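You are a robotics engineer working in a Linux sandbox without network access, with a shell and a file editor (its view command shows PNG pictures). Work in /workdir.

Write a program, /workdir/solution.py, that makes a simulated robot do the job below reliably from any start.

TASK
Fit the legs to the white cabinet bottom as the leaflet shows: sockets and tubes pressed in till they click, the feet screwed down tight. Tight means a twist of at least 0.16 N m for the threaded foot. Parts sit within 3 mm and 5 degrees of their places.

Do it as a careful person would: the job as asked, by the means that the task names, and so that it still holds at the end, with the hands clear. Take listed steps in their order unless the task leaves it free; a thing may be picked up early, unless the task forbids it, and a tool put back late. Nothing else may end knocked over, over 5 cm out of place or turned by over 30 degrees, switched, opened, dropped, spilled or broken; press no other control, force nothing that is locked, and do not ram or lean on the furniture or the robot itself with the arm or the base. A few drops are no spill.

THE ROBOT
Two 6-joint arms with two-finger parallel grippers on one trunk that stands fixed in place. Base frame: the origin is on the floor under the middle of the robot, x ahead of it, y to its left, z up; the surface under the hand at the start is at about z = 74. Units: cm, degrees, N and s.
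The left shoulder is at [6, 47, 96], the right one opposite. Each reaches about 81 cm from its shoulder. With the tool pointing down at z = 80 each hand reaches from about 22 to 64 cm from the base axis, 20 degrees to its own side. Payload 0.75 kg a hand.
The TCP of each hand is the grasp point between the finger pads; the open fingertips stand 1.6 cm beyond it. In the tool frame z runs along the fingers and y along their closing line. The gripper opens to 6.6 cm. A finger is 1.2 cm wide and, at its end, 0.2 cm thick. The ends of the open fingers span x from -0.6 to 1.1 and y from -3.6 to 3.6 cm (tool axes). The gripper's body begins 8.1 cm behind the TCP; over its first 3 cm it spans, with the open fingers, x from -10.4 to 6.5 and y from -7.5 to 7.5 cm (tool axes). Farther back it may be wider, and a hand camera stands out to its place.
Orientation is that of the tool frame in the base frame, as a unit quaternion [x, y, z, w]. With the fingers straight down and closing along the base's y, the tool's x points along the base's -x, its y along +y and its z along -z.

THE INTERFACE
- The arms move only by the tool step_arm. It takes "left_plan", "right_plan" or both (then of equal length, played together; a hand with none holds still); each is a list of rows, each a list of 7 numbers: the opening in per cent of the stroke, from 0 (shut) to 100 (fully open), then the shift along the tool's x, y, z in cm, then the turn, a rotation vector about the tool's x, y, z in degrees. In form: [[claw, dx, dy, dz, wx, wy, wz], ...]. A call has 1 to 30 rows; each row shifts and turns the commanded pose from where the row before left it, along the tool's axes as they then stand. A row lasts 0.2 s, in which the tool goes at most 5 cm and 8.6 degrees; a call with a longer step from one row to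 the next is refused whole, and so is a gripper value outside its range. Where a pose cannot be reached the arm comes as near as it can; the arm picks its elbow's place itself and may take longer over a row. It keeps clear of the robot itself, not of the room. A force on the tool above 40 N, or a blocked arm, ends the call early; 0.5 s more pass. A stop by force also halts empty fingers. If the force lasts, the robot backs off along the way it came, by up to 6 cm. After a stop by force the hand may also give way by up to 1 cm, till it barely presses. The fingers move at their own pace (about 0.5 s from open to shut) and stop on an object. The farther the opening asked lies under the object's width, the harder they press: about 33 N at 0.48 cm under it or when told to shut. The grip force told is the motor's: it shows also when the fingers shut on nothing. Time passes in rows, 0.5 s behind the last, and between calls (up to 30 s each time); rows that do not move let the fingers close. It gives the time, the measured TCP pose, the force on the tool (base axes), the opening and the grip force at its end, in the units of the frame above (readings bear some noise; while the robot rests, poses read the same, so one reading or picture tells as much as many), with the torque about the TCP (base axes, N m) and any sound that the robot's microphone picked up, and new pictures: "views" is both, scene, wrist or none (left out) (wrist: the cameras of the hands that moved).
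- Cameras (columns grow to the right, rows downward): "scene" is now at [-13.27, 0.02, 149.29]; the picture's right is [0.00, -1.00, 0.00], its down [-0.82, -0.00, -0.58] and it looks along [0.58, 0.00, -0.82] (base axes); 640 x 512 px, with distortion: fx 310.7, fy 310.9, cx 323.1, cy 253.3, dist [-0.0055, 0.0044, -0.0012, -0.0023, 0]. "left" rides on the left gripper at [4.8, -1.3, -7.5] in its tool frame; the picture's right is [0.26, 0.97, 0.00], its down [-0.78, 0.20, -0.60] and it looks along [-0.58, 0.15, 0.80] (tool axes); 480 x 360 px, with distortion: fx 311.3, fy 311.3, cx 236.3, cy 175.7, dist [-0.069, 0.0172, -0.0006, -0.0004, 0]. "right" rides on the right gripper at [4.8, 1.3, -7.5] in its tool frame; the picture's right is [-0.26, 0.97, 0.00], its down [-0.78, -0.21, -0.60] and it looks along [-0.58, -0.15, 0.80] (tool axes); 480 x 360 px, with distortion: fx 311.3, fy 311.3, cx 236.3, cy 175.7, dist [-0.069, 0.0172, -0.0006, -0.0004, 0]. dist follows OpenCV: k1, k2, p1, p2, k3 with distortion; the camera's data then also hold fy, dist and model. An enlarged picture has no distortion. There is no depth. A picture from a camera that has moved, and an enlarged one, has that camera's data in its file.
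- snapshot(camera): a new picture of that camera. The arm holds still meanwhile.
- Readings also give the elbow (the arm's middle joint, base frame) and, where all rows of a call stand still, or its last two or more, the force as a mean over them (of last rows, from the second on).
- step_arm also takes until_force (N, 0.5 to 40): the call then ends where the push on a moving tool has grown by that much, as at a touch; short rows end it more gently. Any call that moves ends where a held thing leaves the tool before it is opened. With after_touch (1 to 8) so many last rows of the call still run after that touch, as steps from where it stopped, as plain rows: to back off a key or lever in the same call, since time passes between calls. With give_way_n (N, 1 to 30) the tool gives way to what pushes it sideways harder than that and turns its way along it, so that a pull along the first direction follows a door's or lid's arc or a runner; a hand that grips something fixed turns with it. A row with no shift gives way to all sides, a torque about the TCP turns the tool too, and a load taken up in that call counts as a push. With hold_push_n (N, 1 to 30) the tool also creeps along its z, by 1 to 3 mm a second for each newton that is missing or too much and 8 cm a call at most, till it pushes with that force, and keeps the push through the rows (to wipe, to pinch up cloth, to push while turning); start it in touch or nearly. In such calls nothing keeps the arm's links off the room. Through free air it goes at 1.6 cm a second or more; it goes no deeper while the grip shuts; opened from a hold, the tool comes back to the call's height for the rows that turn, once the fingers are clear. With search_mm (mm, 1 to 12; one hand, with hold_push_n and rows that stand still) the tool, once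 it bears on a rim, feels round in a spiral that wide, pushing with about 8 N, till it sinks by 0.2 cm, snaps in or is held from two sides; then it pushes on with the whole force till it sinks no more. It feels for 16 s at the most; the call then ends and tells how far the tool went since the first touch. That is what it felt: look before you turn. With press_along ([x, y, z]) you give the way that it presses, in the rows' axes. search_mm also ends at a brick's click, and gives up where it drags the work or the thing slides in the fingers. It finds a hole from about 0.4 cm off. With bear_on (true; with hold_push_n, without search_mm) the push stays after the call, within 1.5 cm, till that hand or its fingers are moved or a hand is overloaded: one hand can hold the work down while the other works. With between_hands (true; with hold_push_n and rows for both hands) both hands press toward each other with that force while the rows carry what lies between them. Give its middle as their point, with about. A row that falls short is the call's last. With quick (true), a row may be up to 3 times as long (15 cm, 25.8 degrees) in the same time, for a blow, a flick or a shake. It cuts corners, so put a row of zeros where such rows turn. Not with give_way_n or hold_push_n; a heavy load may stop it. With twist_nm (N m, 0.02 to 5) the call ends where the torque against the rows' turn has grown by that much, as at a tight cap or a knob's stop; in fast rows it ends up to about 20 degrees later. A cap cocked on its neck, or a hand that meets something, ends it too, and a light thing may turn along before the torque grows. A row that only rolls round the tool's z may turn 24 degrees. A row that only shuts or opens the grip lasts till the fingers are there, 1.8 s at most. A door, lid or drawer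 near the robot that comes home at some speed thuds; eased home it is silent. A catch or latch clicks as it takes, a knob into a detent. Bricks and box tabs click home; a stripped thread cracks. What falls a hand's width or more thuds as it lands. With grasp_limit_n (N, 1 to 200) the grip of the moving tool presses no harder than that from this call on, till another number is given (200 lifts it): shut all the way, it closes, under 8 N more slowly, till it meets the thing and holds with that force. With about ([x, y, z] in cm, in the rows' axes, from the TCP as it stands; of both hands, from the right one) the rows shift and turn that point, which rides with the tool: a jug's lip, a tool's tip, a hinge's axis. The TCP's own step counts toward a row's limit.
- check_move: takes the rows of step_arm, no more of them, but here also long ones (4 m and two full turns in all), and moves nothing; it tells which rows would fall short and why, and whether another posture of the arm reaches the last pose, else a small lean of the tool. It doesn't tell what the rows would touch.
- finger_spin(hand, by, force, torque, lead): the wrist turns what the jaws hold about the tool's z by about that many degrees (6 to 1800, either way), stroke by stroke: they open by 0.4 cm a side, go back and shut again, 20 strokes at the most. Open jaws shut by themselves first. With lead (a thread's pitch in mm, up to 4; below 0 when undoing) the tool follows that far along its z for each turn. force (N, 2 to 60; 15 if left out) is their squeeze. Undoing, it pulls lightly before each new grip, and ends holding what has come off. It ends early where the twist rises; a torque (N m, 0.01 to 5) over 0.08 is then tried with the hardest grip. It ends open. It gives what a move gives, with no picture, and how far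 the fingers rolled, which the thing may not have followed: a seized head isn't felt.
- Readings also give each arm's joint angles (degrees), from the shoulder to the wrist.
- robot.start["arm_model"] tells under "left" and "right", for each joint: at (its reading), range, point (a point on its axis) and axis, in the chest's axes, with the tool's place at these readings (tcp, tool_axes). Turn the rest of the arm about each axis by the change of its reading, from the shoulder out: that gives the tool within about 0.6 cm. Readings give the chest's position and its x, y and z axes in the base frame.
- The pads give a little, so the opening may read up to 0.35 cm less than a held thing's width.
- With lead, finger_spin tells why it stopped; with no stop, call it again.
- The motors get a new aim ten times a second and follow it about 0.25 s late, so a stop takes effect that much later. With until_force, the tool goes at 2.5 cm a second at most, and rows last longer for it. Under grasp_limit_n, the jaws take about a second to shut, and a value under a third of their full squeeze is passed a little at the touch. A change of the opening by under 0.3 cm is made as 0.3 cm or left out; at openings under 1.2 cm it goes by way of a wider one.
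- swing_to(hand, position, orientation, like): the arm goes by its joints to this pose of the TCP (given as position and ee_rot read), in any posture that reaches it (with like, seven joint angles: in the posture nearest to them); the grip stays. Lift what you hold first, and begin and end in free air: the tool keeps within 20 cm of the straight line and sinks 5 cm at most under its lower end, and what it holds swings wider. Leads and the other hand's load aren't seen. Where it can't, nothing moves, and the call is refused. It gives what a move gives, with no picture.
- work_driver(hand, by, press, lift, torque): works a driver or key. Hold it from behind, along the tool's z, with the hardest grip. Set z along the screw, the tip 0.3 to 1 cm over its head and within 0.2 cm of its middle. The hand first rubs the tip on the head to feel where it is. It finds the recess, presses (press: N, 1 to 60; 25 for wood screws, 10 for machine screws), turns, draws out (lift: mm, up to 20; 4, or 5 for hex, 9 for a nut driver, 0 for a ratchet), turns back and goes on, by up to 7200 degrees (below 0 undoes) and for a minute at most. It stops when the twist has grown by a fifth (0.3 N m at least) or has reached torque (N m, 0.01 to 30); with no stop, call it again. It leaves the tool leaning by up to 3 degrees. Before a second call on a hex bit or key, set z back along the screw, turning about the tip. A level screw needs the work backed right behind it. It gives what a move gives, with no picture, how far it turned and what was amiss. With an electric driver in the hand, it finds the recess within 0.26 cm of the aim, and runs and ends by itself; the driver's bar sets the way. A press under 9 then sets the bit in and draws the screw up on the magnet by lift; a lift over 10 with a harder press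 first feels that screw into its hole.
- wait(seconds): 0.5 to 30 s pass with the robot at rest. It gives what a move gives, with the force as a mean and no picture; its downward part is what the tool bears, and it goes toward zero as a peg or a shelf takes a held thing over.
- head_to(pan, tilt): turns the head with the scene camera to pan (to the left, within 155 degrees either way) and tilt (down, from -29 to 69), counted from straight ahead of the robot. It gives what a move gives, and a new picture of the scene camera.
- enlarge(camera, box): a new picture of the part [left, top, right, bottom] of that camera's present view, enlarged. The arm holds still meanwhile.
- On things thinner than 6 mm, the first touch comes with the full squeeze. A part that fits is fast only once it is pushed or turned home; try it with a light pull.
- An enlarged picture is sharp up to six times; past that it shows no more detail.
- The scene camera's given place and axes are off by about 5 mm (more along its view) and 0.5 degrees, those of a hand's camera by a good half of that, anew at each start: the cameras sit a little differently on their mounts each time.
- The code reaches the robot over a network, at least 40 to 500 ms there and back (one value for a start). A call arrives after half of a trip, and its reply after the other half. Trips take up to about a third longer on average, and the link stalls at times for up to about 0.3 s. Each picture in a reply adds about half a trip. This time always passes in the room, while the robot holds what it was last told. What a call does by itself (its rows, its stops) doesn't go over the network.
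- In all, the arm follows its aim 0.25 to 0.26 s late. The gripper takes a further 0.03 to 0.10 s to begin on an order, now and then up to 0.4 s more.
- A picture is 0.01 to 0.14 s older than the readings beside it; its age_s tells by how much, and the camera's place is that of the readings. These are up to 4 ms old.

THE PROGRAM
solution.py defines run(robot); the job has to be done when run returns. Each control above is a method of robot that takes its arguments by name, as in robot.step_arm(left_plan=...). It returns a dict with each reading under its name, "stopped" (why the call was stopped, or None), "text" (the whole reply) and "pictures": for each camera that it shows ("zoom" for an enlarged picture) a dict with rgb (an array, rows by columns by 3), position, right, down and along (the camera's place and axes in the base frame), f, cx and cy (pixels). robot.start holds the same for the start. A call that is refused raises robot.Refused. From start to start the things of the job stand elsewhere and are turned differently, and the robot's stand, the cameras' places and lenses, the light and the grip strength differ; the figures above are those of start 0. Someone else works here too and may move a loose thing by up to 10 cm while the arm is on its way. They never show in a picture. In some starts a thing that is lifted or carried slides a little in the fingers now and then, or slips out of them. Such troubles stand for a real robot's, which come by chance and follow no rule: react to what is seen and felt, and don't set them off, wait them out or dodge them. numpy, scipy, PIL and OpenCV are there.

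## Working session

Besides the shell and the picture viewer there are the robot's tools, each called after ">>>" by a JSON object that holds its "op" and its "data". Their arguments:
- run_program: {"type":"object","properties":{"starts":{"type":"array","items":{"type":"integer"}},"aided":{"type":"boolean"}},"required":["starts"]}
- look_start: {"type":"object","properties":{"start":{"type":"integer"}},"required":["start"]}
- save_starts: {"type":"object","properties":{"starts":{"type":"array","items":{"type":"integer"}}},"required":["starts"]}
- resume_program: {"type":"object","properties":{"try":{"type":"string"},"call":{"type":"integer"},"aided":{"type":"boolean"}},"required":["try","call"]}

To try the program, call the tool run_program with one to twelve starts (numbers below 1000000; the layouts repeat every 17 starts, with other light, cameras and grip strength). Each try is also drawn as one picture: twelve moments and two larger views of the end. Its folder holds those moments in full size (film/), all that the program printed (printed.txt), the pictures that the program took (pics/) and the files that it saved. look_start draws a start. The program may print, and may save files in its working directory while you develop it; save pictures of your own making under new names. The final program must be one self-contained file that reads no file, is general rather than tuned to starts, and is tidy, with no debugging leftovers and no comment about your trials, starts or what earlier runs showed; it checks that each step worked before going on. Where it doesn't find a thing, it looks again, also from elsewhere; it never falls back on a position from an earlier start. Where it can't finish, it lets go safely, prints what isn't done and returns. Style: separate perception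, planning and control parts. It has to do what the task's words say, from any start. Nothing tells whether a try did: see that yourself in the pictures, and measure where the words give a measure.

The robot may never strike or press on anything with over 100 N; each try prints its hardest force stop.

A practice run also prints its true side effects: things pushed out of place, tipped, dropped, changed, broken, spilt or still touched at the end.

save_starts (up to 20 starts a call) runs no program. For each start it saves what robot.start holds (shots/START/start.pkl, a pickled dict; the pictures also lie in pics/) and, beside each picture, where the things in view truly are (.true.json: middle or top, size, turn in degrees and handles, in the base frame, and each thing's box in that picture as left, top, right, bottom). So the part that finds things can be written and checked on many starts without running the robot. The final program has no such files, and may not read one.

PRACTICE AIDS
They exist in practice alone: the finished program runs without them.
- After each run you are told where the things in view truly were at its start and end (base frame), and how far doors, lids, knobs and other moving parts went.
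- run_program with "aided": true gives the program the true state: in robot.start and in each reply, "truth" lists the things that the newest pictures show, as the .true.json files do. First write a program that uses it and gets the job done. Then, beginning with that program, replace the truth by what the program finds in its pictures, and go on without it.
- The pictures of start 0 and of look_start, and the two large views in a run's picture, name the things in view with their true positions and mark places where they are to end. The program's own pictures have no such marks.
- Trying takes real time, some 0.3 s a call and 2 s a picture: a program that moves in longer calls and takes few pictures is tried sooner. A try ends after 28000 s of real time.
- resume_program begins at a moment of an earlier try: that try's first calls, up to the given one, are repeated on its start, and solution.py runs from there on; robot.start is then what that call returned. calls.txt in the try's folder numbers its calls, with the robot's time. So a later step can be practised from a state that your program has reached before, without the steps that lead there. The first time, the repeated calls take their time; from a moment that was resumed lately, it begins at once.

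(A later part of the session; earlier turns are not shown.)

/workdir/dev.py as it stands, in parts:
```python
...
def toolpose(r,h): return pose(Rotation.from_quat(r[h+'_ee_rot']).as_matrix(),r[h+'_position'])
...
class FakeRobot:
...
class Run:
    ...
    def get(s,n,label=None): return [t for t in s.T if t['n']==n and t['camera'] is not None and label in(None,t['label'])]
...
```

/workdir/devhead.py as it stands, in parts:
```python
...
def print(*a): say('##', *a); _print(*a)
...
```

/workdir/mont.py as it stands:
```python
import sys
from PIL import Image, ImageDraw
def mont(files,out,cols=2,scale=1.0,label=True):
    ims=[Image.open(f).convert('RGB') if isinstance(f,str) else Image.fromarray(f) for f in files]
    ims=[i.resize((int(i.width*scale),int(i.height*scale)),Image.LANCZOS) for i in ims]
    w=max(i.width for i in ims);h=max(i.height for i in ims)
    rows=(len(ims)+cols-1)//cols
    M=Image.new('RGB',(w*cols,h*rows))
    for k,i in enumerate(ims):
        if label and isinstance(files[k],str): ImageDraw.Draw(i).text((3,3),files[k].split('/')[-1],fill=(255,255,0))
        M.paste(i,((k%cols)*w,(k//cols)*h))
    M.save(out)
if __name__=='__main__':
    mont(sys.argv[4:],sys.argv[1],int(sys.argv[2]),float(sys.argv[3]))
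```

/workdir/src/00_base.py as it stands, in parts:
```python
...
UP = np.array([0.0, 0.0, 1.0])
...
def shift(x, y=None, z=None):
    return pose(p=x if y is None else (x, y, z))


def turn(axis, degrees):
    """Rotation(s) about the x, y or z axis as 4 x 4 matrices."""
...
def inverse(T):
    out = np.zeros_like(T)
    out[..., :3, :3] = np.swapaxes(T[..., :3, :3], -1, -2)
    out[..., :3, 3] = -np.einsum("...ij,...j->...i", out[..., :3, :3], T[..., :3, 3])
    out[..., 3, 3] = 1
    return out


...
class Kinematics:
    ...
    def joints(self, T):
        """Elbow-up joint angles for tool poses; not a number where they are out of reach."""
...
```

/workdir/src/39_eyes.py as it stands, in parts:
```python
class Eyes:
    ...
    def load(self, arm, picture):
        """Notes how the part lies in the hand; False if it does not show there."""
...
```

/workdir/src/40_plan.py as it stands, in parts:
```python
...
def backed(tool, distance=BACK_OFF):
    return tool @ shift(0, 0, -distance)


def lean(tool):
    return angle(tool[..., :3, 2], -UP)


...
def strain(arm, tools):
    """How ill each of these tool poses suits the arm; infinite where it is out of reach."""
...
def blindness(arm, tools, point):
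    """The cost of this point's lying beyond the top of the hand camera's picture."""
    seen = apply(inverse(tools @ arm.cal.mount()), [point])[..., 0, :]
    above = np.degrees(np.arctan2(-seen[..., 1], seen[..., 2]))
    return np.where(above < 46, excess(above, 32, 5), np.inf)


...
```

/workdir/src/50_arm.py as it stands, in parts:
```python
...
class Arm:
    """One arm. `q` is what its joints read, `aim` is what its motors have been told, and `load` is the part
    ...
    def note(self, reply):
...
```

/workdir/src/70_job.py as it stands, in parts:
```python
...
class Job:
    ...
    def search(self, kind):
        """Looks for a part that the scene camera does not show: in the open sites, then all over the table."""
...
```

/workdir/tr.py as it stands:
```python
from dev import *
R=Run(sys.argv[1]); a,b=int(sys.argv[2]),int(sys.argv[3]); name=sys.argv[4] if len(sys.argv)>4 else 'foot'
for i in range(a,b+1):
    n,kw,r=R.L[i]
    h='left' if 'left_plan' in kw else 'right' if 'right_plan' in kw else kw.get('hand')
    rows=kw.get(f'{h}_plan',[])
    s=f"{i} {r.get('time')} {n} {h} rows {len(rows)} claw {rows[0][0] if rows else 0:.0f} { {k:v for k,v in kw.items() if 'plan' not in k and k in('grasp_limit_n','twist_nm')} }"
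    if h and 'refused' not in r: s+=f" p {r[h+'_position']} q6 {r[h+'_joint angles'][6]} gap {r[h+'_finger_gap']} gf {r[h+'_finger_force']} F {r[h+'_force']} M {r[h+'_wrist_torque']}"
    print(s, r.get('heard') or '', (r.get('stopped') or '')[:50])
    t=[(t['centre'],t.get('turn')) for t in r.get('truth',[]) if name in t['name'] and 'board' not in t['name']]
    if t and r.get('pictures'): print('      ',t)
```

View /workdir/runs/023_start32/film.png

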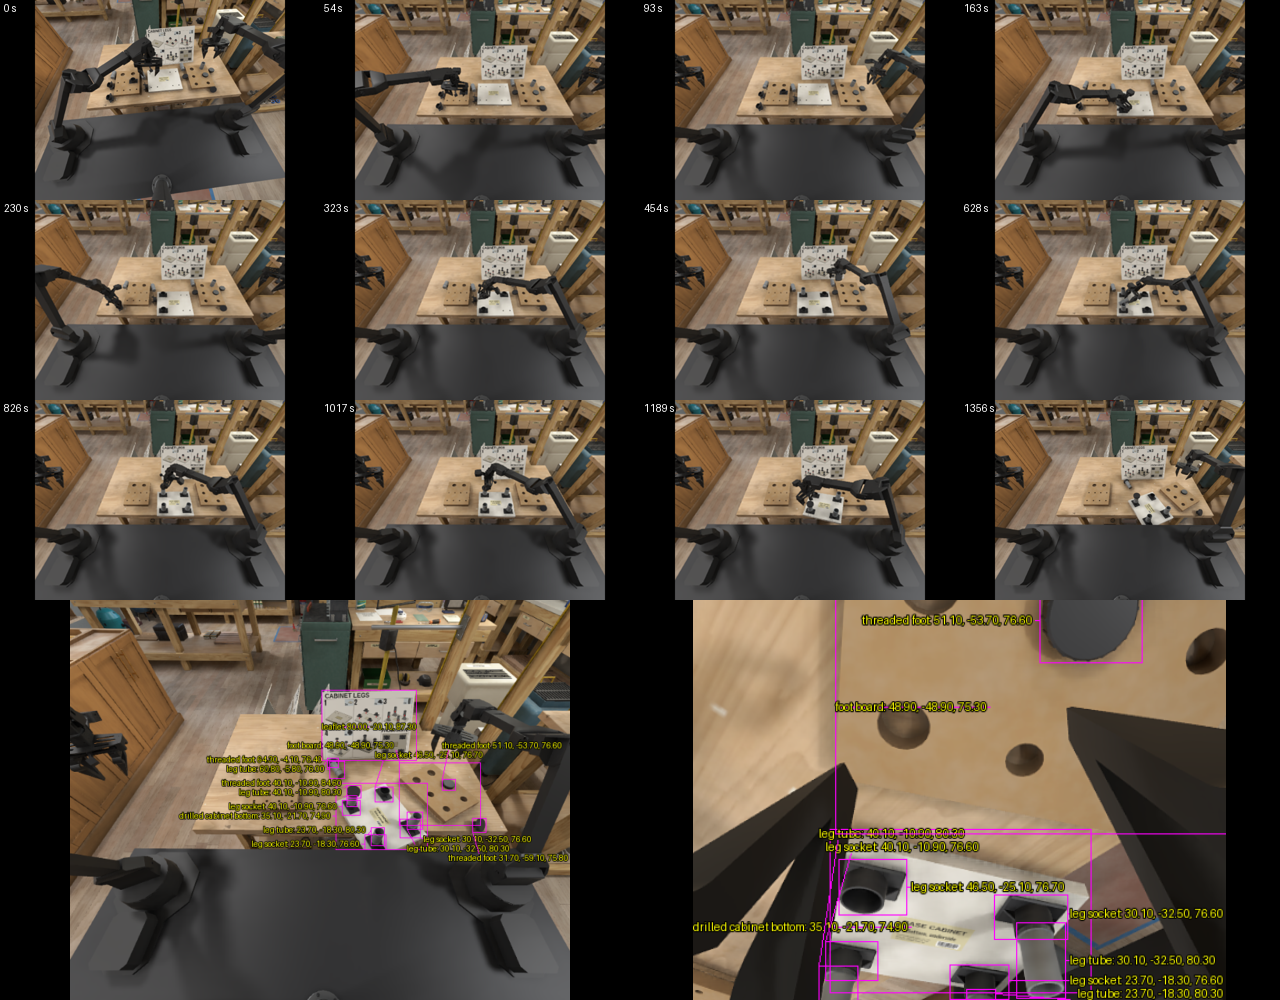

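```bash
cd /workdir && python3 tr.py 23:32 661 668 zzz | cut -c1-260; ls runs/023_start32/film; python3 - <<'E'
from dev import *
R=Run('23:32')
for i in (663,664):
    r=R.L[i][2]; print(r['right_ee_rot'], lean(toolpose(r,'right')), r['right_joint angles'], r['right_elbow'], r['left_position'])
print(R.L[664][2]['text'])
E
tail -30 runs/023_start32/printed.txt | cut -c1-250
```

```text
661 1178.0 step_arm right rows 3 claw 100 {} p [33.05, -3.35, 85.95] q6 -153.4 gap 6.57 gf 0.0 F [-1.5, -1.5, 2.3] M [-0.19, 0.13, 0.01]  
662 1181.0 step_arm right rows 6 claw 0 {'grasp_limit_n': 9} p [33.07, -3.22, 85.84] q6 -153.1 gap 4.86 gf 8.6 F [4.0, 5.8, 8.3] M [-0.24, 0.19, -0.06]  
663 1185.0 step_arm right rows 17 claw 0 {} p [33.07, -2.98, 85.76] q6 -53.5 gap 4.86 gf 7.8 F [-9.4, -15.6, 0.2] M [0.3, -0.13, 0.02]  
664 1188.0 step_arm right rows 17 claw 0 {} p [34.3, -3.15, 86.55] q6 10.4 gap 4.83 gf 0.1 F [4.4, 8.0, -3.0] M [0.24, -0.07, -0.06] pop, pop, thud, thud stopped in row 13 (right hand): the force on the t
665 1189.4 step_arm right rows 3 claw 100 {'grasp_limit_n': 200} p [34.23, -3.27, 86.6] q6 10.2 gap 6.61 gf 0.0 F [6.8, 9.7, -0.8] M [-0.19, 0.22, -0.07]  
666 1194.4 step_arm right rows 22 claw 100 {} p [33.0, -2.71, 89.24] q6 -153.3 gap 6.61 gf 0.0 F [7.0, 12.3, -0.4] M [-0.22, 0.06, -0.01]  
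667 1195.2 swing_to right rows 0 claw 0 {} p [33.03, -2.69, 89.25] q6 -153.5 gap 6.61 gf 0.1 F [0.5, 1.0, -0.4] M [0.12, 0.02, 0.0]  
668 1195.9 step_arm right rows 1 claw 100 {} p [33.03, -2.69, 89.26] q6 -153.5 gap 6.61 gf 0.2 F [0.3, 1.7, -0.9] M [0.12, -0.02, -0.03]  
00_0s.png
01_54s.png
02_93s.png
03_163s.png
04_230s.png
05_323s.png
06_454s.png
07_628s.png
08_826s.png
09_1017s.png
10_1189s.png
11_1356s.png
[0.833, -0.553, 0.012, 0.016] 2.291871682838674 [59.0, 40.1, 0.0, 68.2, -1.5, 73.7, -53.5] [18.3, -26.48, 115.1] [30.87, 58.57, 104.51]
[-0.408, 0.913, -0.019, 0.005] 2.2510401779915012 [58.0, 39.8, 0.0, 67.2, -2.2, 73.9, 10.4] [18.61, -26.9, 115.31] [30.87, 58.57, 104.51]
time: 1188.0
left_position: [30.87, 58.57, 104.51]
left_ee_rot: [-0.217, 0.976, -0.002, 0.004]
left_force: [0.3, 0.2, 0.0]
left_wrist_torque: [-0.02, 0.0, 0.02]
left_finger_gap: 5.24
left_finger_force: 0.1
left_joint angles: [-25.1, -16.1, 0.0, 109.9, 0.3, 85.9, -0.1]
left_elbow: [3.61, 45.9, 126.5]
right_position: [34.3, -3.15, 86.55]
right_ee_rot: [-0.408, 0.913, -0.019, 0.005]
right_force: [4.4, 8.0, -3.0]
right_wrist_torque: [0.24, -0.07, -0.06]
right_finger_gap: 4.83
right_finger_force: 0.1
right_joint angles: [58.0, 39.8, 0.0, 67.2, -2.2, 73.9, 10.4]
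right_elbow: [18.61, -26.9, 115.31]
right joints allow a turn about the tool's z of: [160.0, -180.0]
chest position: [0.02, 0.01, 95.98]
chest axes: [[1.0, 0.0, -0.0001], [0.0, 1.0, 0.0], [0.0001, 0.0, 1.0]]
head pan, tilt: [0.0, 52.1]
heard: pop, pop, thud, thud
stops so far: 1, the hardest at 55 N
stopped in row 13 (right hand): the force on the tool passed its limit at 55 N (the readings are from after the stop); the commanded pose is now the measured one
socket 1 is fast
socket 2 is fast
socket 3 is fast
socket 4 is fast
tube 1 is fast
tube 2 is fast
tube 3 is fast
tube 4 is fast
foot 1 is fast
the panel is not where it was seen
the foot is not in its place
the foot's place was not found
the right arm was stopped: stopped in row 9 (right hand): the force on the tool passed its limit at 40 N (the readings are from after the stop); the commanded pose is now the measured one
the right arm was stopped: stopped in row 8 (right hand): the force on the tool passed its limit at 40 N (the readings are from after the stop); the commanded pose is now the measured one
the right arm was stopped: stopped in row 4 (right hand): the force on the tool passed its limit at 48 N (the readings are from after the stop); the commanded pose is now the measured one
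the foot slipped out of the right hand
the foot is not where it was seen
the foot is not where it was seen
the panel is not where it was seen
the panel is not where it was seen
too many setbacks
real 2249 sim 1356.3
```

```bash
cd /workdir && for d in runs/02[0-3]_*; do echo "== $d"; grep -E "##|!" $d/dev.txt | grep -vE "is fast|snap None|click None" | cut -c1-130 | head -14; done 2>/dev/null | head -120
```

```text
== runs/020_start0
  79    166 ## socket 1 clicked home
 140    266 ## socket 2 clicked home
 178    324 ## socket 3 clicked home
 215    378 ## socket 4 clicked home
 246    427 ## tube 1 clicked home
 281    478 ## tube 2 clicked home
 314    530 ## tube 3 clicked home
 388    666 ## tube 4 clicked home
 450    748 ## the foot did not go in
 516    842 ## the foot did not go in
 618   1050    ! None stopped in row 15 (left hand): the torque grew by the amount asked; the commanded pose is now the measured o
 625   1060 ## foot 1 is tight
 681   1134 ## the foot did not go in
 746   1223 ## the foot did not go in
== runs/020_start1
  76    163 ## socket 1 clicked home
 111    216 ## socket 2 clicked home
 164    307 ## socket 3 clicked home
 215    390    ! None stopped in row 4 (left hand): the force on the tool passed its limit at 40 N (the readings are from after th
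 232    423 ## socket 4 clicked home
 260    471 ## the left hand did not get hold of the tube
 323    580 ## tube 1 clicked home
 405    725 ## tube 2 clicked home
 486    872 ## tube 3 clicked home
 561   1002 ## tube 4 clicked home
 625   1098 ## the foot did not go in
 691   1192 ## the foot did not go in
 757   1288 ## the foot did not go in
 757   1288 ## too many setbacks
== runs/020_start3
  86    192 ## socket 1 clicked home
 121    248 ## socket 2 clicked home
 164    317 ## socket 3 clicked home
 227    435 ## the socket did not go in
 286    543    ! None stopped in row 5 (right hand): the force on the tool passed its limit at 49 N (the readings are from after t
 286    543 ## the right arm was stopped: stopped in row 5 (right hand): the force on the tool passed its limit at 49 N (the readi
 305    580    ! None stopped in row 2 (right hand): the force on the tool passed its limit at 41 N (the readings are from after t
 323    621 ## the right hand did not get hold of the socket
 335    652 ## the right hand did not get hold of the socket
 335    652 ## too many setbacks
 335    652 ## real 1004 sim 652.4
== runs/020_start6
  83    163 ## socket 1 clicked home
 143    273 ## socket 2 clicked home
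 198    372 ## socket 3 clicked home
 253    468 ## socket 4 clicked home
 316    548 ## the tube did not go in
 350    597 ## tube 1 clicked home
 405    686 ## tube 2 clicked home
 479    814 ## tube 3 clicked home
 549    944 ## tube 4 clicked home
 612   1029 ## the foot did not go in
 655   1098    ! None stopped in row 2 (right hand): the force on the tool passed its limit at 40 N (the readings are from after t
 655   1098 ## the right arm was stopped: stopped in row 2 (right hand): the force on the tool passed its limit at 40 N (the readi
 681   1159 ## the foot cannot be put in as it is held
 681   1159 ## too many setbacks
== runs/021_start0
   7     14 ## every row is in reach
   8     14 ## every row is in reach
   9     14 ## every row is in reach
  10     14 ## left hand would fall short: row 27, 28, 29 (row 27: the arm would meet the robot's body; short by 0.4 cm and 0.0 de
  11     14 ## left hand would fall short: row 12 (row 12: the arm would meet the robot's body; short by 0.4 cm and 0.0 degrees; n
 677     14 ## real 199 sim 14.0
== runs/021_start3
   7     14 ## every row is in reach
   8     14 ## every row is in reach
   9     14 ## left hand would fall short: row 14, 15, 16, 17, 18, 19, 20, 21, 22, 23, 24, 25, 26, 27, 28, 29 (row 14: the arm wou
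  10     14 ## left hand would fall short: row 12 (row 12: the arm would meet the robot's body; short by 0.4 cm and 0.0 degrees; n
  11     14 ## left hand would fall short: row 14, 15, 16, 17, 18, 19, 20, 21, 22, 23, 24, 25, 26, 27, 28, 29 (row 14: the arm wou
  12     14 ## left hand would fall short: row 8, 9, 10, 11, 12 (row 8: the arm would meet the robot's body; short by 0.4 cm and 0
 663     14 ## real 195 sim 13.7
== runs/022_start17
 151    269    ! snap stopped in row 2 (right hand): the force on the tool passed its limit at 40 N (the readings are from after t
 176    310 ## the panel is not where it was seen
 322    526 ## no grasp was found for the tube
 513    902    ! None stopped in row 7 (right hand): the torque grew by the amount asked; the commanded pose is now the measured o
 528    924    ! None stopped in row 5 (right hand): the torque grew by the amount asked; the commanded pose is now the measured o
 596   1030    ! None stopped in row 4 (left hand): the torque grew by the amount asked; the commanded pose is now the measured on
 610   1052 ## the foot is not in its tube
 619   1070 ## the foot is not in its place
 740   1396 ## the foot does not get tight
 747   1413 ## the panel is not where it was seen
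 754   1428 ## the foot is not in its place
 829   1580    ! None stopped in row 19 (left hand): the force on the tool passed its limit at 46 N (the readings are from after t
 829   1580 ## the left arm was stopped: stopped in row 19 (left hand): the force on the tool passed its limit at 46 N (the readin
 870   1653    ! None stopped in row 19 (left hand): the force on the tool passed its limit at 42 N (the readings are from after t
== runs/022_start18
 260    511 ## the tube's place was not found
 509   1017 ## no grasp was found for the tube
 516   1036 ## no grasp was found for the tube
 523   1054 ## no grasp was found for the tube
 763   1686    ! None stopped in row 11 (left hand): the torque grew by the amount asked; the commanded pose is now the measured o
 858   1914    ! None stopped in row 15 (right hand): the torque grew by the amount asked; the commanded pose is now the measured 
 872   1932 ## all four legs are fitted
 872   1932 ## real 3071 sim 1931.9
== runs/022_start19
 581   1026    ! None stopped in row 13 (left hand): the torque grew by the amount asked; the commanded pose is now the measured o
 796   1467 ## all four legs are fitted
 796   1467 ## real 2468 sim 1467.3
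== runs/022_start20
 114    242    ! snap stopped in row 2 (left hand): the force on the tool passed its limit at 40 N (the readings are from after th
 523   1022 ## the foot cannot be put in as it is held
 773   1588 ## all four legs are fitted
 773   1588 ## real 2621 sim 1588.4
== runs/023_start23
  75    182 ## the panel is not where it was seen
 116    259    ! None stopped in row 2 (left hand): the force on the tool passed its limit at 40 N (the readings are from after th
 145    323    ! None stopped in row 5 (right hand): the force on the tool passed its limit at 40 N (the readings are from after t
 145    323 ## the right arm was stopped: stopped in row 5 (right hand): the force on the tool passed its limit at 40 N (the readi
 149    330    ! None stopped in row 6 (right hand): the force on the tool passed its limit at 40 N (the readings are from after t
 149    330 ## the right arm was stopped: stopped in row 6 (right hand): the force on the tool passed its limit at 40 N (the readi
 153    337    ! None stopped in row 6 (right hand): the force on the tool passed its limit at 40 N (the readings are from after t
 153    337 ## the right arm was stopped: stopped in row 6 (right hand): the force on the tool passed its limit at 40 N (the readi
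 157    345    ! None stopped in row 6 (right hand): the force on the tool passed its limit at 40 N (the readings are from after t
 157    345 ## the right arm was stopped: stopped in row 6 (right hand): the force on the tool passed its limit at 40 N (the readi
 160    345 ## no socket can be brought to its place
 177    406 ## no socket can be brought to its place
 180    406 ## no socket can be brought to its place
 183    406 ## no socket can be brought to its place
```

```bash
cd /workdir && cat > jumps.py <<'E'
import pickle,glob,sys,numpy as np
for d in sorted(sum([glob.glob(f'runs/{p}*') for p in sys.argv[1:]],[])):
    try: L=pickle.load(open(d+'/log.pkl','rb'))
    except Exception as e: continue
    last={}
    print('==',d)
    for i,(n,kw,r) in enumerate(L):
        if not r.get('pictures'): continue
        for t in r.get('truth',[]):
            if 'board' in t['name'] or 'bottom' in t['name'] or 'leaflet' in t['name']:
                c=np.array(t['centre'])
                if t['name'] in last and np.linalg.norm(c-last[t['name']][1])>1.5:
                    print('  ',t['name'],last[t['name']][0],'->',i,r.get('time'),last[t['name']][1],c,last[t['name']][2],t['yaw'],t['tilt'])
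                last[t['name']]=(i,c,t['yaw'])
E
python3 jumps.py 020 022 023 | head -70; grep -E "##|!" runs/023_start27/dev.txt runs/023_start31/dev.txt | grep -vE "is fast|snap None|click None" | cut -c1-150
```

```text
== runs/020_start0
   drilled cabinet bottom 70 -> 86 177.4 [51.   0.  74.9] [41.7  1.2 74.9] -90.0 -81.0 0
== runs/020_start1
   drilled cabinet bottom 69 -> 83 174.0 [46.  -5.  74.9] [37.  -4.3 74.9] -90.0 -78.0 0
== runs/020_start3
   drilled cabinet bottom 80 -> 93 201.8 [43.7  1.6 74.9] [37.5  1.7 74.9] 1.0 2.0 0
== runs/020_start6
   drilled cabinet bottom 75 -> 90 173.0 [54.4 -9.8 74.9] [ 48.8 -12.   74.9] -4.0 7.0 0
== runs/022_start17
   drilled cabinet bottom 81 -> 98 185.0 [51.   0.  74.9] [42.5  1.6 74.9] -90.0 -81.0 0
== runs/022_start18
   drilled cabinet bottom 69 -> 85 190.5 [46.  -5.  74.9] [37.1 -3.9 74.9] -90.0 -81.0 0
   drilled cabinet bottom 780 -> 792 None [37.  -3.6 74.9] [44.7 -4.6 74.9] -82.0 -88.0 0
== runs/022_start19
   drilled cabinet bottom 69 -> 86 167.0 [51.  10.  74.9] [42.  15.4 74.9] -90.0 -84.0 0
   drilled cabinet bottom 690 -> 701 None [41.8 15.8 74.9] [49.8 10.1 74.9] -86.0 -91.0 0
== runs/022_start20
   drilled cabinet bottom 69 -> 86 195.3 [43.7  1.6 74.9] [37.5  1.8 74.9] 1.0 3.0 0
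   drilled cabinet bottom 686 -> 698 None [37.1  2.8 74.9] [42.5  2.6 74.9] 0.0 -1.0 0
== runs/023_start23
   drilled cabinet bottom 69 -> 75 182.5 [54.4 -9.8 74.9] [ 53.1 -14.3  74.9] -4.0 -3.0 0
   drilled cabinet bottom 103 -> 123 271.3 [ 53.1 -14.3  74.9] [ 47.7 -13.5  74.9] -3.0 -2.0 0
   drilled cabinet bottom 140 -> 144 320.5 [ 47.5 -13.7  76.2] [ 63.  -11.8  76.5] 0.0 -3.0 7
   drilled cabinet bottom 144 -> 158 None [ 63.  -11.8  76.5] [51.8 -8.5 75.4] -3.0 -4.0 2
   drilled cabinet bottom 160 -> 166 387.4 [51.8 -8.6 75.3] [ 68.6 -15.7  76.7] -3.0 0.0 7
   leaflet 160 -> 166 387.4 [87.9 -1.6 87.3] [90.6 -1.4 87.3] -82.0 -81.0 0
   drilled cabinet bottom 166 -> 175 None [ 68.6 -15.7  76.7] [ 68.5 -15.9  74.9] 0.0 0.0 0
== runs/023_start27
   drilled cabinet bottom 68 -> 84 176.2 [51.3  5.6 74.9] [44.7  5.7 74.9] 15.0 14.0 0
   drilled cabinet bottom 846 -> 857 None [41.3  7.1 74.9] [49.8  5.1 74.9] 7.0 14.0 0
== runs/023_start31
== runs/023_start32
   drilled cabinet bottom 69 -> 86 166.9 [ 51.  -10.   74.9] [40.9 -9.9 74.9] -90.0 -89.0 0
   drilled cabinet bottom 660 -> 668 1195.9 [ 40.  -12.1  74.9] [ 36.9 -17.4  76.4] -94.0 -107.0 5
   drilled cabinet bottom 694 -> 696 None [ 37.3 -15.6  77.7] [ 39.2 -45.2  81.4] -110.0 -140.0 24
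   drilled cabinet bottom 698 -> 700 1266.6 [ 39.2 -45.2  81.5] [ 31.9 -16.7  76.3] -140.0 -156.0 11
   drilled cabinet bottom 700 -> 702 None [ 31.9 -16.7  76.3] [ 34.8 -36.6  79.6] -156.0 126.0 37
   foot board 700 -> 702 None [ 51.1 -41.2  75.3] [ 48.9 -48.9  75.3] -90.0 -61.0 0
   drilled cabinet bottom 704 -> 706 1275.2 [ 34.8 -36.6  79.6] [ 26.2 -35.9  72.6] 126.0 130.0 48
   drilled cabinet bottom 706 -> 708 None [ 26.2 -35.9  72.6] [ 35.1 -38.2  79.7] 130.0 134.0 39
   drilled cabinet bottom 710 -> 712 1285.6 [ 35.1 -38.2  79.7] [ 37.4 -10.7  74.9] 134.0 -155.0 0
   drilled cabinet bottom 712 -> 720 None [ 37.4 -10.7  74.9] [ 34.  -22.6  74.9] -155.0 -154.0 0
runs/023_start27/dev.txt: 597   1058 ## the foot is not in its place
runs/023_start27/dev.txt: 621   1102 ## the panel is not where it was seen
runs/023_start27/dev.txt: 646   1147 ## the panel is not where it was seen
runs/023_start27/dev.txt: 925   1768    ! None stopped in row 12 (left hand): the torque grew by the amount asked; the commanded pose is now the measu
runs/023_start27/dev.txt: 942   1793    ! None stopped in row 3 (left hand): the torque grew by the amount asked; the commanded pose is now the measur
runs/023_start27/dev.txt: 962   1816 ## all four legs are fitted
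runs/023_start27/dev.txt: 962   1816 ## real 2925 sim 1815.5
runs/023_start31/dev.txt: 468    840 ## the foot cannot be put in as it is held
runs/023_start31/dev.txt: 489    882 ## the foot cannot be put in as it is held
runs/023_start31/dev.txt: 602   1129    ! None stopped in row 5 (left hand): the torque grew by the amount asked; the commanded pose is now the measur
runs/023_start31/dev.txt: 677   1300    ! None stopped in row 7 (right hand): the torque grew by the amount asked; the commanded pose is now the measu
runs/023_start31/dev.txt: 853   1707 ## all four legs are fitted
runs/023_start31/dev.txt: 853   1707 ## real 2761 sim 1707.4
```

```bash
cd /workdir && ls runs/023_start23; tail -5 runs/023_start23/calls.txt | cut -c1-300; awk '$1>=540 && $1<=660' runs/023_start27/dev.txt | grep -v " down " | cut -c1-170 | head -70; awk '$1>=440 && $1<=520' runs/023_start31/dev.txt | grep -v " down " | cut -c1-170
```

```text
calls.txt
dev.txt
film
film.png
log.pkl
pics
printed.txt
solution.py
trace.pkl
185 428.1 s enlarge
186 428.7 s enlarge
187 433.1 s enlarge
188 433.8 s enlarge
189 434.4 s enlarge
 541    943    panel 0.69 moved [-0.   -0.01 -0.01 -0.01  0.01 -0.03]
 541    943    height 0.74 miss [-0.07  0.    0.89] tilt 0.3 upright True
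 544    950    turn 0 miss [-0.11  0.02 -0.44  0.4   0.07  0.09] torque [-0.09 -0.19  0.14] F [-16.1  12.6  -0.7]
 544    950    stroke 65 total 390
 547    955    panel 0.68 moved [-0.04  0.19 -0.   -0.04  0.02  0.22]
 547    955    height 0.73 miss [-0.08  0.02  0.83] tilt 0.3 upright True
 550    962    turn 0 miss [-0.14  0.26 -0.82  0.62  0.21 -0.03] torque [-0.05 -0.38  0.12] F [-18.   13.4  -0.3]
 550    962    stroke 65 total 455
 553    967    panel 0.68 moved [-0.03  0.16 -0.   -0.01 -0.    0.16]
 553    967    height 0.73 miss [-0.04  0.    0.72] tilt 0.2 upright True
 556    974    turn 0 miss [-0.14  0.07 -0.56  0.17  0.19 -0.01] torque [-0.04 -0.27  0.09] F [-17.4  13.6  -1.2]
 556    974    stroke 65 total 520
 559    979    panel 0.67 moved [ 0.   -0.05  0.01  0.02  0.02 -0.01]
 559    979    height 0.73 miss [-0.09  0.02  0.68] tilt 0.2 upright True
 562    987    turn 0 miss [-0.13  0.17 -0.46  0.2   0.04  0.21] torque [-0.08 -0.18  0.12] F [-18.2  14.2  -2.6]
 562    987    stroke 65 total 585
 565    992    panel 0.66 moved [-0.    0.25  0.03  0.05  0.    0.48]
 565    992    height 0.74 miss [-0.07  0.01  0.58] tilt 0.3 upright True
 568   1000    turn 0 miss [-0.03  0.25 -1.05  1.03  0.46 -0.49] torque [ 0.2  -0.32  0.08] F [-7.9  5.5  0.6]
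 568   1000    stroke 65 total 650
 571   1004    panel 0.69 moved [ 0.02  0.14 -0.   -0.01 -0.01  0.14]
 571   1004    height 0.74 miss [-0.02 -0.    0.5 ] tilt 0.1 upright True
 574   1012    turn 0 miss [-0.05  0.19 -0.81  0.7   0.12 -0.42] torque [ 0.01 -0.59  0.13] F [-17.8  13.   -4. ]
 574   1012    stroke 65 total 715
 577   1016    panel 0.66 moved [ 0.01  0.09  0.01 -0.03  0.02  0.21]
 577   1016    height 0.75 miss [-0.06  0.01  0.45] tilt 0.4 upright True
 580   1024    turn 0 miss [-0.07  0.11 -0.39  0.04  0.11  0.09] torque [-0.04 -0.32  0.12] F [-15.5  11.4  -2.5]
 580   1024    stroke 65 total 780
 583   1029    panel 0.70 moved [-0.01 -0.    0.01 -0.   -0.04 -0.08]
 583   1029    height 0.72 miss [-0.03 -0.02  0.35] tilt 0.3 upright True
 586   1036    turn 0 miss [-0.07  0.16 -0.41  0.48  0.21 -0.09] torque [-0.12 -0.33  0.11] F [-16.6  12.5  -2.3]
 586   1036    stroke 65 total 845
 589   1041    panel 0.66 moved [ 0.01  0.1  -0.02 -0.01  0.01  0.2 ]
 589   1041    height 0.74 miss [-0.05  0.01  0.28] tilt 0.5 upright True
 592   1048    turn 0 miss [-0.05  0.05 -0.02 -0.18  0.18 -0.09] torque [-0.04 -0.22  0.11] F [-18.3  14.    1.6]
 592   1048    stroke 65 total 910
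 595   1053    panel 0.56 moved [ 0.09 -0.26 -0.   -0.15 -0.07  0.42]
 595   1053    height 0.52 miss [0.08 0.3  0.02] tilt 3.1 upright False
 596   1055    part 0.75 at [54.92  3.17 84.45] tilt 0 off [-0.18  0.44 -1.27]
 597   1058 ## the foot is not in its place
 602   1064    slab 1.80 moved [-0.24  0.47  0.09  0.27 -0.03  0.22]
 605   1076    panel 0.77 moved [-0.02  0.01 -0.    0.01  0.   -0.12]
 605   1076    height 0.68 miss [ 0.02 -0.03  0.17] tilt 0.6 upright True
 608   1086    turn 0 miss [-0.05  0.06 -0.35  0.7   0.25  0.09] torque [-0.07 -0.3   0.1 ] F [-18.6  14.   -0.7]
 608   1086    stroke 80 total 80
 611   1091    panel 0.64 moved [-0.08  0.26  0.02 -0.18  0.25  0.65]
 611   1091    height 0.74 miss [-0.05 -0.01  0.05] tilt 0.3 upright True
 614   1095    tighten gone 1.94 torque [-0.26 -0.46 -0.03] F [-9.5 12.4 -2.5] moved [-0.3  -0.27  0.15]
 615   1096    tighten gone 1.78 torque [-0.36 -0.42 -0.01] F [-7.8 10.7 -2.5] moved [-0.28 -0.2  -0.02]
 616   1097    tighten gone 1.69 torque [-0.32 -0.45  0.03] F [-5.1  6.9 -8.3] moved [-0.29 -0.27  0.04]
 617   1098    tighten gone 1.40 torque [-0.58 -0.45  0.01] F [ 7.5 -4.4 -4.6] moved [-0.1  -0.11 -0.16]
 618   1099    stroke 0 total 120
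 621   1102    panel 0.39 moved [-1.02 -0.76  0.01  0.09  0.21 -2.51]
 621   1102 ## the panel is not where it was seen
 627   1110    slab 1.82 moved [-0.85 -0.19 -0.05  0.17 -0.26 -2.57]
 630   1121    panel 0.69 moved [ 0.09 -0.   -0.05 -0.21  0.06 -0.25]
 630   1121    height 0.68 miss [-0.05 -0.03  0.12] tilt 0.3 upright True
 633   1129    turn 0 miss [-0.12 -0.04 -0.04 -0.11  0.45  1.29] torque [-0.04 -0.25  0.39] F [-18.8  11.5  -0.5]
 633   1129    stroke 85 total 85
 636   1135    panel 0.52 moved [ 0.1   0.58 -0.22 -0.26  0.49  1.12]
 636   1135    height 0.45 miss [-0.03 -0.17 -0.  ] tilt 1.4 upright True
 639   1140    tighten gone 1.31 torque [-0.24 -0.28  0.21] F [0.  0.6 0.7] moved [-0.33 -0.27 -0.02]
 640   1141    tighten gone 1.45 torque [-0.08 -0.06  0.2 ] F [ 6.2 -6.7 -0.1] moved [-0.4  -0.39  0.05]
 641   1142    tighten gone 1.38 torque [-0.5  -0.41  0.06] F [-10.7  13.   -7.4] moved [-0.43 -0.4   0.19]
 642   1143    tighten gone 1.60 torque [-0.01  0.19  0.23] F [ 7.7 -9.5 -4.1] moved [-0.48 -0.5   0.07]
 643   1144    stroke 0 total 125
 646   1147    panel 0.29 moved [-0.93 -0.16 -0.19 -0.1  -0.27 -1.62]
 646   1147 ## the panel is not where it was seen
 652   1155    slab 1.85 moved [-1.31 -0.36  0.22  0.45 -0.56 -4.26]
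 655   1167    panel 0.76 moved [ 0.   -0.   -0.    0.02 -0.01 -0.14]
 440    798    held 0.62 gap 3.24 moved [ 0.01 -0.01  0.    0.06  0.07  0.  ]
 440    798    panel 0.71 moved [-0.03  0.02  0.01  0.02  0.04  0.18]
 440    798    place (-9.0, 7.8) cost 0.0
 442    800    held 0.63 gap 3.24 moved [ 0.   -0.   -0.01  0.02  0.    0.  ]
 442    800    panel 0.80 moved [-0.   -0.02  0.    0.    0.01 -0.14]
 445    803    near [-0.03 -0.06  2.34]
 446    805    probe [ 0.03 -0.02  1.6 ] F [2.4 3.3 4.3]
 447    806    in [0.08 0.02 0.1 ] F [1.3 1.  6.9]
 448    807    press 6 [ 0.23 -0.14  7.25] F [-1.9 -1.2 11. ]
 449    808    press 12 [ 0.22 -0.14  7.24] F [ 4.   4.2 19.8]
 450    810    ! snap None
 450    810    press 17 [ 0.17 -0.15  7.13] F [-0.7  0.5 18.6]
 451    811 ## tube 4 is fast
 455    816    panel 0.80 moved [ 0.    0.02 -0.02  0.09  0.02 -0.  ]
 455    816    height 0.68 miss [ 0.04  0.01 -0.05] tilt 0.6 upright True
 460    822    slab 1.73 moved [ 0.03 -0.03 -0.   -0.12 -0.07 -0.03]
 460    822 foot at [ 58.3  -48.7   75.87] tilt 51 to (9.0, -7.8) by right cost 6.7
 463    833    part 0.68 at [ 58.15 -48.76  75.83] tilt 52 off [-0.15 -0.06 -0.04]
 463    833    pick cost 6.9 lean 22 roll [0. 0. 0.] opening 6.6
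 465    837    at grasp [ 0.02  0.04 -0.07 -0.02 -0.11  0.28] F [ 3.9 -1.   2.2]
 468    840    held 0.69 gap 4.8 moved [ 0.02 -0.03 -0.09  0.18  0.7   0.26]
 468    840 ## the foot cannot be put in as it is held
 472    850    held 0.69 gap 4.8 moved [-0.01 -0.01  0.02  0.32  0.36  0.45]
 474    852    put [ 0.07  0.11 -0.07  0.2  -0.34 -0.08] F [-9.6 -9.8  4.6]
 482    864    slab 1.68 moved [ 0.   -0.    0.    0.    0.   -0.01]
 482    864 foot at [46.1   0.1  77.68] tilt 51 to (9.0, -7.8) by right cost 6.7
 484    874    part 0.67 at [46.17  0.1  77.67] tilt 52 off [ 0.07 -0.   -0.  ]
 484    874    pick cost 6.7 lean 23 roll [0. 0. 0.] opening 6.6
 486    878    at grasp [-0.05 -0.12  0.04 -0.11 -0.04  0.15] F [-11.5 -12.6   2.9]
 489    882    held 0.68 gap 4.8 moved [-0.07 -0.04  0.17  0.06  1.15  0.08]
 489    882 ## the foot cannot be put in as it is held
 491    884    held 0.69 gap 4.8 moved [ 0.   -0.   -0.    0.14  0.11  0.2 ]
 493    887    put [ 0.08  0.02 -0.06  0.15 -0.08  0.09] F [-10.6 -11.5   3.6]
 501    898    slab 1.69 moved [ 0. -0.  0.  0.  0. -0.]
 501    898 foot at [ 35.34 -49.25  75.51] tilt 0 to (9.0, -7.8) by right cost 6.7
 503    906    part 0.63 at [ 35.23 -49.27  75.57] tilt 3 off [-0.11 -0.01  0.06]
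 503    906    pick cost 6.8 lean 31 roll [0. 0. 0.] opening 6.6
 505    909    at grasp [ 0.21  0.02  0.01 -0.18 -0.36  0.01] F [ 2.9 -1.1  2.7]
 508    913    held 0.59 gap 4.86 moved [ 0.03  0.02 -0.04  0.91 -4.64  1.46]
 513    928    held 0.72 gap 4.86 moved [-0.02 -0.03  0.12 -2.03  3.82 -3.38]
 513    928    panel 0.73 moved [ 0.   -0.05  0.   -0.03  0.03 -0.14]
 513    928    place (9.0, -7.8) cost 4.7
 515    931    held 0.72 gap 4.86 moved [ 0.01  0.02 -0.01 -0.6   0.23 -0.92]
 515    931    panel 0.73 moved [ 0.03 -0.03  0.02  0.01  0.01 -0.01]
 519    935    near [ 0.01 -0.07  1.23]
 520    936    probe [ 0.02 -0.08  1.12] F [11.3 15.8 -0.4]
 520    936    in [ 0.02 -0.08  1.12] F [11.3 15.8 -0.4]
```

```bash
cd /workdir && cat > t4.py <<'E'
from dev import *
R=Run('23:31')
r=FakeRobot(R.d); arms=[Arm(r,h) for h in ('left','right')]
import re
for line in open(R.d+'/dev.txt'):
    m=re.search(r'(left|right) cal \[(.*)\]',line)
    if m: arms[m[1]=='right'].cal.x=np.array(m[2].split(),float)
arm=arms[1]
sv=[t for t in R.T if t['label']=='survey' and t['n']==460][0]
for n in (468,489):
    t=R.get(n,'held')[0]; arm.note(R.L[n][2]); held=inverse(arm.tool)@t['things'][0][1]
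    seat=sv['panel']@shift(9,-7.8,8.5)
    tools=seat@turn('z',np.arange(0,360,5))@inverse(held)
    q=arm.cal.joints(tools)
    print(seat[:3,3], lean(tools[0]), arm.kin.low, arm.kin.high, arm.kin.crook)
    for a,T,qq in zip(range(0,360,5),tools,q):
        s=strain(arm,T)
        if np.isfinite(s): print(a,qq,s,strain(arm,backed(T)),strain(arm,shift(0,0,5)@T),arm.cal.joints(shift(0,0,5)@T),blindness(arm,T,seat[:3,3]-10*UP))
E
python3 t4.py
```

```text
[53.01  3.78 84.3 ] 29.30017214150556 [-175. -104.    2. -175. -105. -175.] [175.  70. 178. 175. 126. 175.] 11.225412614538179
40 [  52.74   64.78   25.92  -17.48   61.08 -147.54] 2.414325885226659 0.2498537227711578 inf [52.72   nan   nan   nan   nan   nan] 0.0
45 [  51.94   62.56   30.34  -14.84   57.69 -153.46] 1.61510601242772 0.09668686358860372 inf [  51.92   64.93   16.05  -13.85   69.41 -155.83] 0.0
50 [  51.11   61.17   33.08  -11.83   55.38 -159.92] 1.4041778239144576 0.21867845855477586 inf [  51.1    61.53   22.82  -11.14   65.2  -161.41] 0.0
55 [  50.26   60.35   34.72   -8.56   53.92 -166.76] 1.6377739159005706 0.6546061913028416 3.248627639886433 [  50.24   60.11   25.63   -8.14   63.22 -167.6 ] 0.0
75 [ 46.82  61.49  32.49   5.    55.86 165.32] 1.831306933569044 0.5283687536449279 inf [ 46.8   62.12  21.68   4.23  65.93 167.  ] 0.0
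80 [ 46.    63.06  29.39   7.92  58.4  158.98] 1.950045870831333 0.2470368795061248 inf [45.98   nan   nan   nan   nan   nan] 0.0
[53.01  3.78 84.3 ] 28.842272434090628 [-175. -104.    2. -175. -105. -175.] [175.  70. 178. 175. 126. 175.] 11.225412614538179
15 [  51.86   62.91   28.97  -14.36   59.05 -153.75] 1.8584747088579339 0.15389002839248472 inf [51.84   nan   nan   nan   nan   nan] 0.0
20 [  51.04   61.48   31.81  -11.43   56.74 -160.14] 1.6049562156573127 0.2616453457480521 inf [  51.02   62.86   19.5   -10.76   67.57 -161.66] 0.0
25 [  50.2    60.65   33.46   -8.24   55.31 -166.88] 1.8164173658709 0.6847895619344628 inf [  50.18   61.11   22.99   -7.86   65.29 -167.7 ] 0.0
45 [ 46.79  61.96  30.89   4.87  57.45 165.69] 2.109377899904504 0.5990901642194055 inf [ 46.77  64.2   16.86   4.08  69.11 167.57] 0.0
50 [ 45.98  63.69  27.46   7.69  60.13 159.48] 2.3294150143408348 0.3457502876403331 inf [45.96   nan   nan   nan   nan   nan] 0.0
```

```bash
cd /workdir && cat runs/02*/dev.txt | grep " ! " | sed -E 's/.* ! (.*) (None|stopped).*/\1/' | cut -c1-30 | sort | uniq -c; cat ed.py build.py; sed -n 1,30p src/00_base.py; cat src/38_wrist.py
```

```text
     25 None
      1 pop, pop, thud, thud
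     83 snap
def sub(f,a,b):
    s=open('/workdir/src/'+f).read(); assert s.count(a)==1,(f,s.count(a),a); open('/workdir/src/'+f,'w').write(s.replace(a,b))
def between(f,a,b,new):
    """replaces from the start of a up to the start of b (b=None: the end)"""
    s=open('/workdir/src/'+f).read(); assert s.count(a)==1,(f,s.count(a),a); i=s.index(a); j=len(s) if b is None else s.index(b,i)
    open('/workdir/src/'+f,'w').write(s[:i]+new+s[j:])
"""python3 build.py            : the plain solution.py from src/
python3 build.py dev N [files] : with logging, giving up after N setbacks"""
import glob,sys
parts=[open(f).read() for f in sorted(glob.glob('/workdir/src/[0-9]*.py'))]
text='\n\n\n'.join(p.strip('\n') for p in parts)+'\n'
if len(sys.argv)>1:
    text+=f'\nMAX_SETBACKS={sys.argv[2]}\n'+open('/workdir/devlog.py').read()+'\n'+''.join(open(f).read()+'\n' for f in sys.argv[3:])+open('/workdir/devhead.py').read()
else:
    text=''.join(l for l in text.splitlines(True) if not l.rstrip().endswith('#DEV'))
open('/workdir/solution.py','w').write(text)
import itertools
from dataclasses import dataclass, field, replace
from functools import cache, cached_property

import cv2
import numpy as np
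from scipy.ndimage import gaussian_filter1d
from scipy.optimize import least_squares
from scipy.spatial import ConvexHull
from scipy.spatial.transform import Rotation

# ======================================================================================
# Geometry
# ======================================================================================

UP = np.array([0.0, 0.0, 1.0])


def unit(v):
    v = np.asarray(v, float)
    return v / np.maximum(np.linalg.norm(v, axis=-1, keepdims=True), 1e-12)


def pose(R=None, p=None):
    T = np.eye(4)
    if R is not None:
        T[:3, :3] = R
    if p is not None:
        T[:3, 3] = p
    return T
# ======================================================================================
# Perception: the hand's camera
# ======================================================================================


def slid(picture, thing, screens, radius):
    """The thing shifted level to where its edges match best, and that match."""
    d, match = sight_of(picture, thing, lambda x: x, screens, 9.0).slide(np.zeros(6), radius, 10)
    return thing.moved(np.r_[picture.ground(picture.project(thing.middle) + d, thing.middle[2]) - thing.middle,
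                             0, 0, 0]), match


def fit_thing(picture, thing, doubt, screens, reaches=(14, 8, 5, 3, 2)):
    sight = sight_of(picture, thing, lambda x: x, screens)
    fit = fit_edges([sight], doubt, reaches=reaches)
    support = sight.support(fit.x, 1.6)
    return thing.moved(fit.x), support.sum() / (len(support) + 25)


def evidence(picture, thing, screens):
    """How much edge in the picture the thing accounts for, less what it claims in vain. Edges that coincide
    count once."""
    sight = sight_of(picture, thing, lambda x: x, screens)
    pixels, support = sight.samples(np.zeros(6))[1], sight.support(np.zeros(6), 1.6)
    crowd = np.exp(-0.5 * (length(pixels[:, None] - pixels) / 3) ** 2).sum(1)
    return float(np.sum((support - 0.3) / crowd)) if len(support) else 0.0


def buried(thing, slabs):
    """How deep a part would reach into the table or a slab, other than by standing in a hole."""
    lowest = thing.corners[:, 2].min()
    depths = [0.0, TABLE - lowest]
    for slab_ in slabs:
        if slab_.covers(thing.middle, -1.5):
            in_hole = thing.tilt < 15 and (slab_.shape is BOARD or thing.kind is SOCKET)
            depths.append(slab_.middle[2] - (thing.pose[2, 3] + thing.kind.sunk if in_hole else lowest))
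    return max(depths)


def settlings(thing, within):
    """A round part tipped, by so many degrees at most, into each of the attitudes in which it can rest."""
    axis = unit(np.cross(UP, thing.pose[:3, 2]))
    tips = [about_x - thing.tilt for about_x, _ in thing.kind.rests if thing.kind.round]
    return [thing.moved(np.r_[0, 0, 0, tip * axis]) for tip in tips if abs(tip) < within]


def find_part(picture, expected, screens, slabs):
    """The part that lies about where one is expected, in whatever attitude, and how well it matches."""
    kind = expected.kind

    def fitted(guess, tipping=9.0):
        return fit_thing(picture, guess, [0.5] * 3 + [tipping, tipping, 9], screens)

    def merit(fit):
        thing, score = fit
        favour = 1.15 if angle(thing.pose[:3, 2], expected.pose[:3, 2]) < 20 else 1.0
        favour *= 1.15 if settlings(thing, 3) else 1.0
        return evidence(picture, thing, screens) * score * favour / (1 + excess(buried(thing, slabs), 0.4, 0.7))

    guesses = sorted((slid(picture, kind.at(expected.middle, attitude), [], 30) for attitude in kind.attitudes),
                     key=lambda pair: -pair[1])
    guesses = [expected, slid(picture, expected, screens, 40)[0]] + [guess for guess, _ in guesses[:6]]
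    fits = [fitted(guess) for guess in guesses]
    fits.append(fitted(max(fits, key=merit)[0].flipped()))
    fits += [fitted(guess, 1.0) for thing, _ in fits for guess in settlings(thing, 19)]
    return max(fits, key=merit)


def find_held(picture, expected, tool, screens):
    """The part between the fingers, which may have slid or swung there, and how well it matches."""
    axes = np.kron(np.eye(2), tool[:3, :3])
    doubt = axes @ np.diag(np.array([0.3, 0.12, 0.3, 2.5, 6, 4]) ** 2) @ axes.T
    best = fit_thing(picture, expected, doubt, screens, (20, 12, 7, 4, 2.5))
    if best[1] < 0.6:
        pivot = tool @ shift(PINCH)
        guesses = [part(expected.kind, pivot @ shift(x, 0, z) @ turn("y", swing) @ inverse(pivot) @ expected.pose)
                   for x, z in ((0, 0), (0, 0.6), (0.4, 0), (-0.4, 0), (0, -0.5)) for swing in (0, -12, 12, -26, 26)]
        fits = [fit_thing(picture, guess, doubt, screens, (16, 9, 5, 2.5)) for guess in guesses]
        best = max([(best[0], best[1] + 0.03)] + fits, key=lambda pair: pair[1])
    return best


def find_panel(picture, things, centre, screens, search):
    """The shift (4 x 4) that lays the panel and the parts on it on the picture, and how well they match;
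    None for that if too little of them can show."""
    about, to_camera = shift(centre), inverse(picture.camera)

    def motion(x):
        return nudge(about, x) @ inverse(about)

    def sight(thing):
        others = [(s.shape, to_camera @ s.pose) for s in screens + things[1:] if s is not thing]
        return Sight(picture, thing.shape, lambda x: to_camera @ motion(x) @ thing.pose, others)

    sights = [sight(thing) for thing in things]
    sights = [s for s in sights if len(s.samples(np.zeros(6))[0]) > 15]
    if not sights:
        return np.eye(4), None
    doubt = [0.8, 0.8, 0.25, 0.5, 0.5, 3.0] if search else [0.15, 0.15, 0.1, 0.2, 0.2, 0.6]
    best = fit_edges(sights, doubt, reaches=(20, 12, 7, 4, 2.5) if search else (8, 4, 2.5))
    if search and best.score < 0.6:
        starts = [(x, y, 0, 0, 0, a) for x in (-0.9, 0, 0.9) for y in (-0.9, 0, 0.9) for a in (-4, 0, 4)]
        starts.sort(key=lambda x: -np.concatenate([s.support(np.array(x), 7.0) for s in sights]).mean())
        best = max([best] + [fit_edges(sights, doubt, x, (20, 12, 7, 4, 2.5)) for x in starts[:5]],
                   key=lambda fit: fit.score)
    return motion(best.x), best.score


def camera_pose(picture, slabs, screens, doubt):
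    """Where the camera truly stands, as told by the slabs in its picture: the pose and its fit."""
    to_camera = inverse(picture.camera)
    screens = [(s.shape, to_camera @ s.pose) for s in screens]
    sights = [Sight(picture, s.shape, lambda x, s=s: inverse(nudge(picture.camera, x)) @ s.pose, screens, 4.0)
              for s in slabs]
    chief = max(sights, key=lambda s: len(s.samples(np.zeros(6))[0]) * (2 if s.shape is PANEL else 1))
    fits = []
    for roll in (0, -doubt, doubt) if doubt > 1 else (0,):
        x = np.r_[0, 0, 0, picture.camera[:3, 2] * roll]
        d = chief.slide(x, int(12 * doubt), 6)[0]
        x[3:] += 0.9 * picture.camera[:3, :3] @ np.degrees([d[1], -d[0], 0]) / picture.focal[0]
        fits.append(fit_edges(sights, [1, 1, 1, 4, 4, 4], x, reaches=(16, 10, 5, 3, 2)))
    fit = max(fits, key=lambda f: f.score)
    return nudge(picture.camera, fit.x), fit


def tidied(picture, hand, world):
    """The picture with its rim and the fingers painted over in the table's colour."""
    rows, columns = np.indices(picture.rgb.shape[:2])
    blind = cv2.dilate(picture.silhouette(hand).astype(np.uint8), np.ones((21, 21))) > 0
    blind |= ~picture.inside(np.stack([columns, rows], -1), 4)
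    bare = world.table.inside(picture.ground(np.stack([columns, rows], -1), TABLE)) > 1
    bare &= ~blind & ~picture.silhouette(world.things())
    picture.rgb[blind] = np.median(picture.rgb[bare if bare.any() else ~blind], axis=0)
    return picture
```

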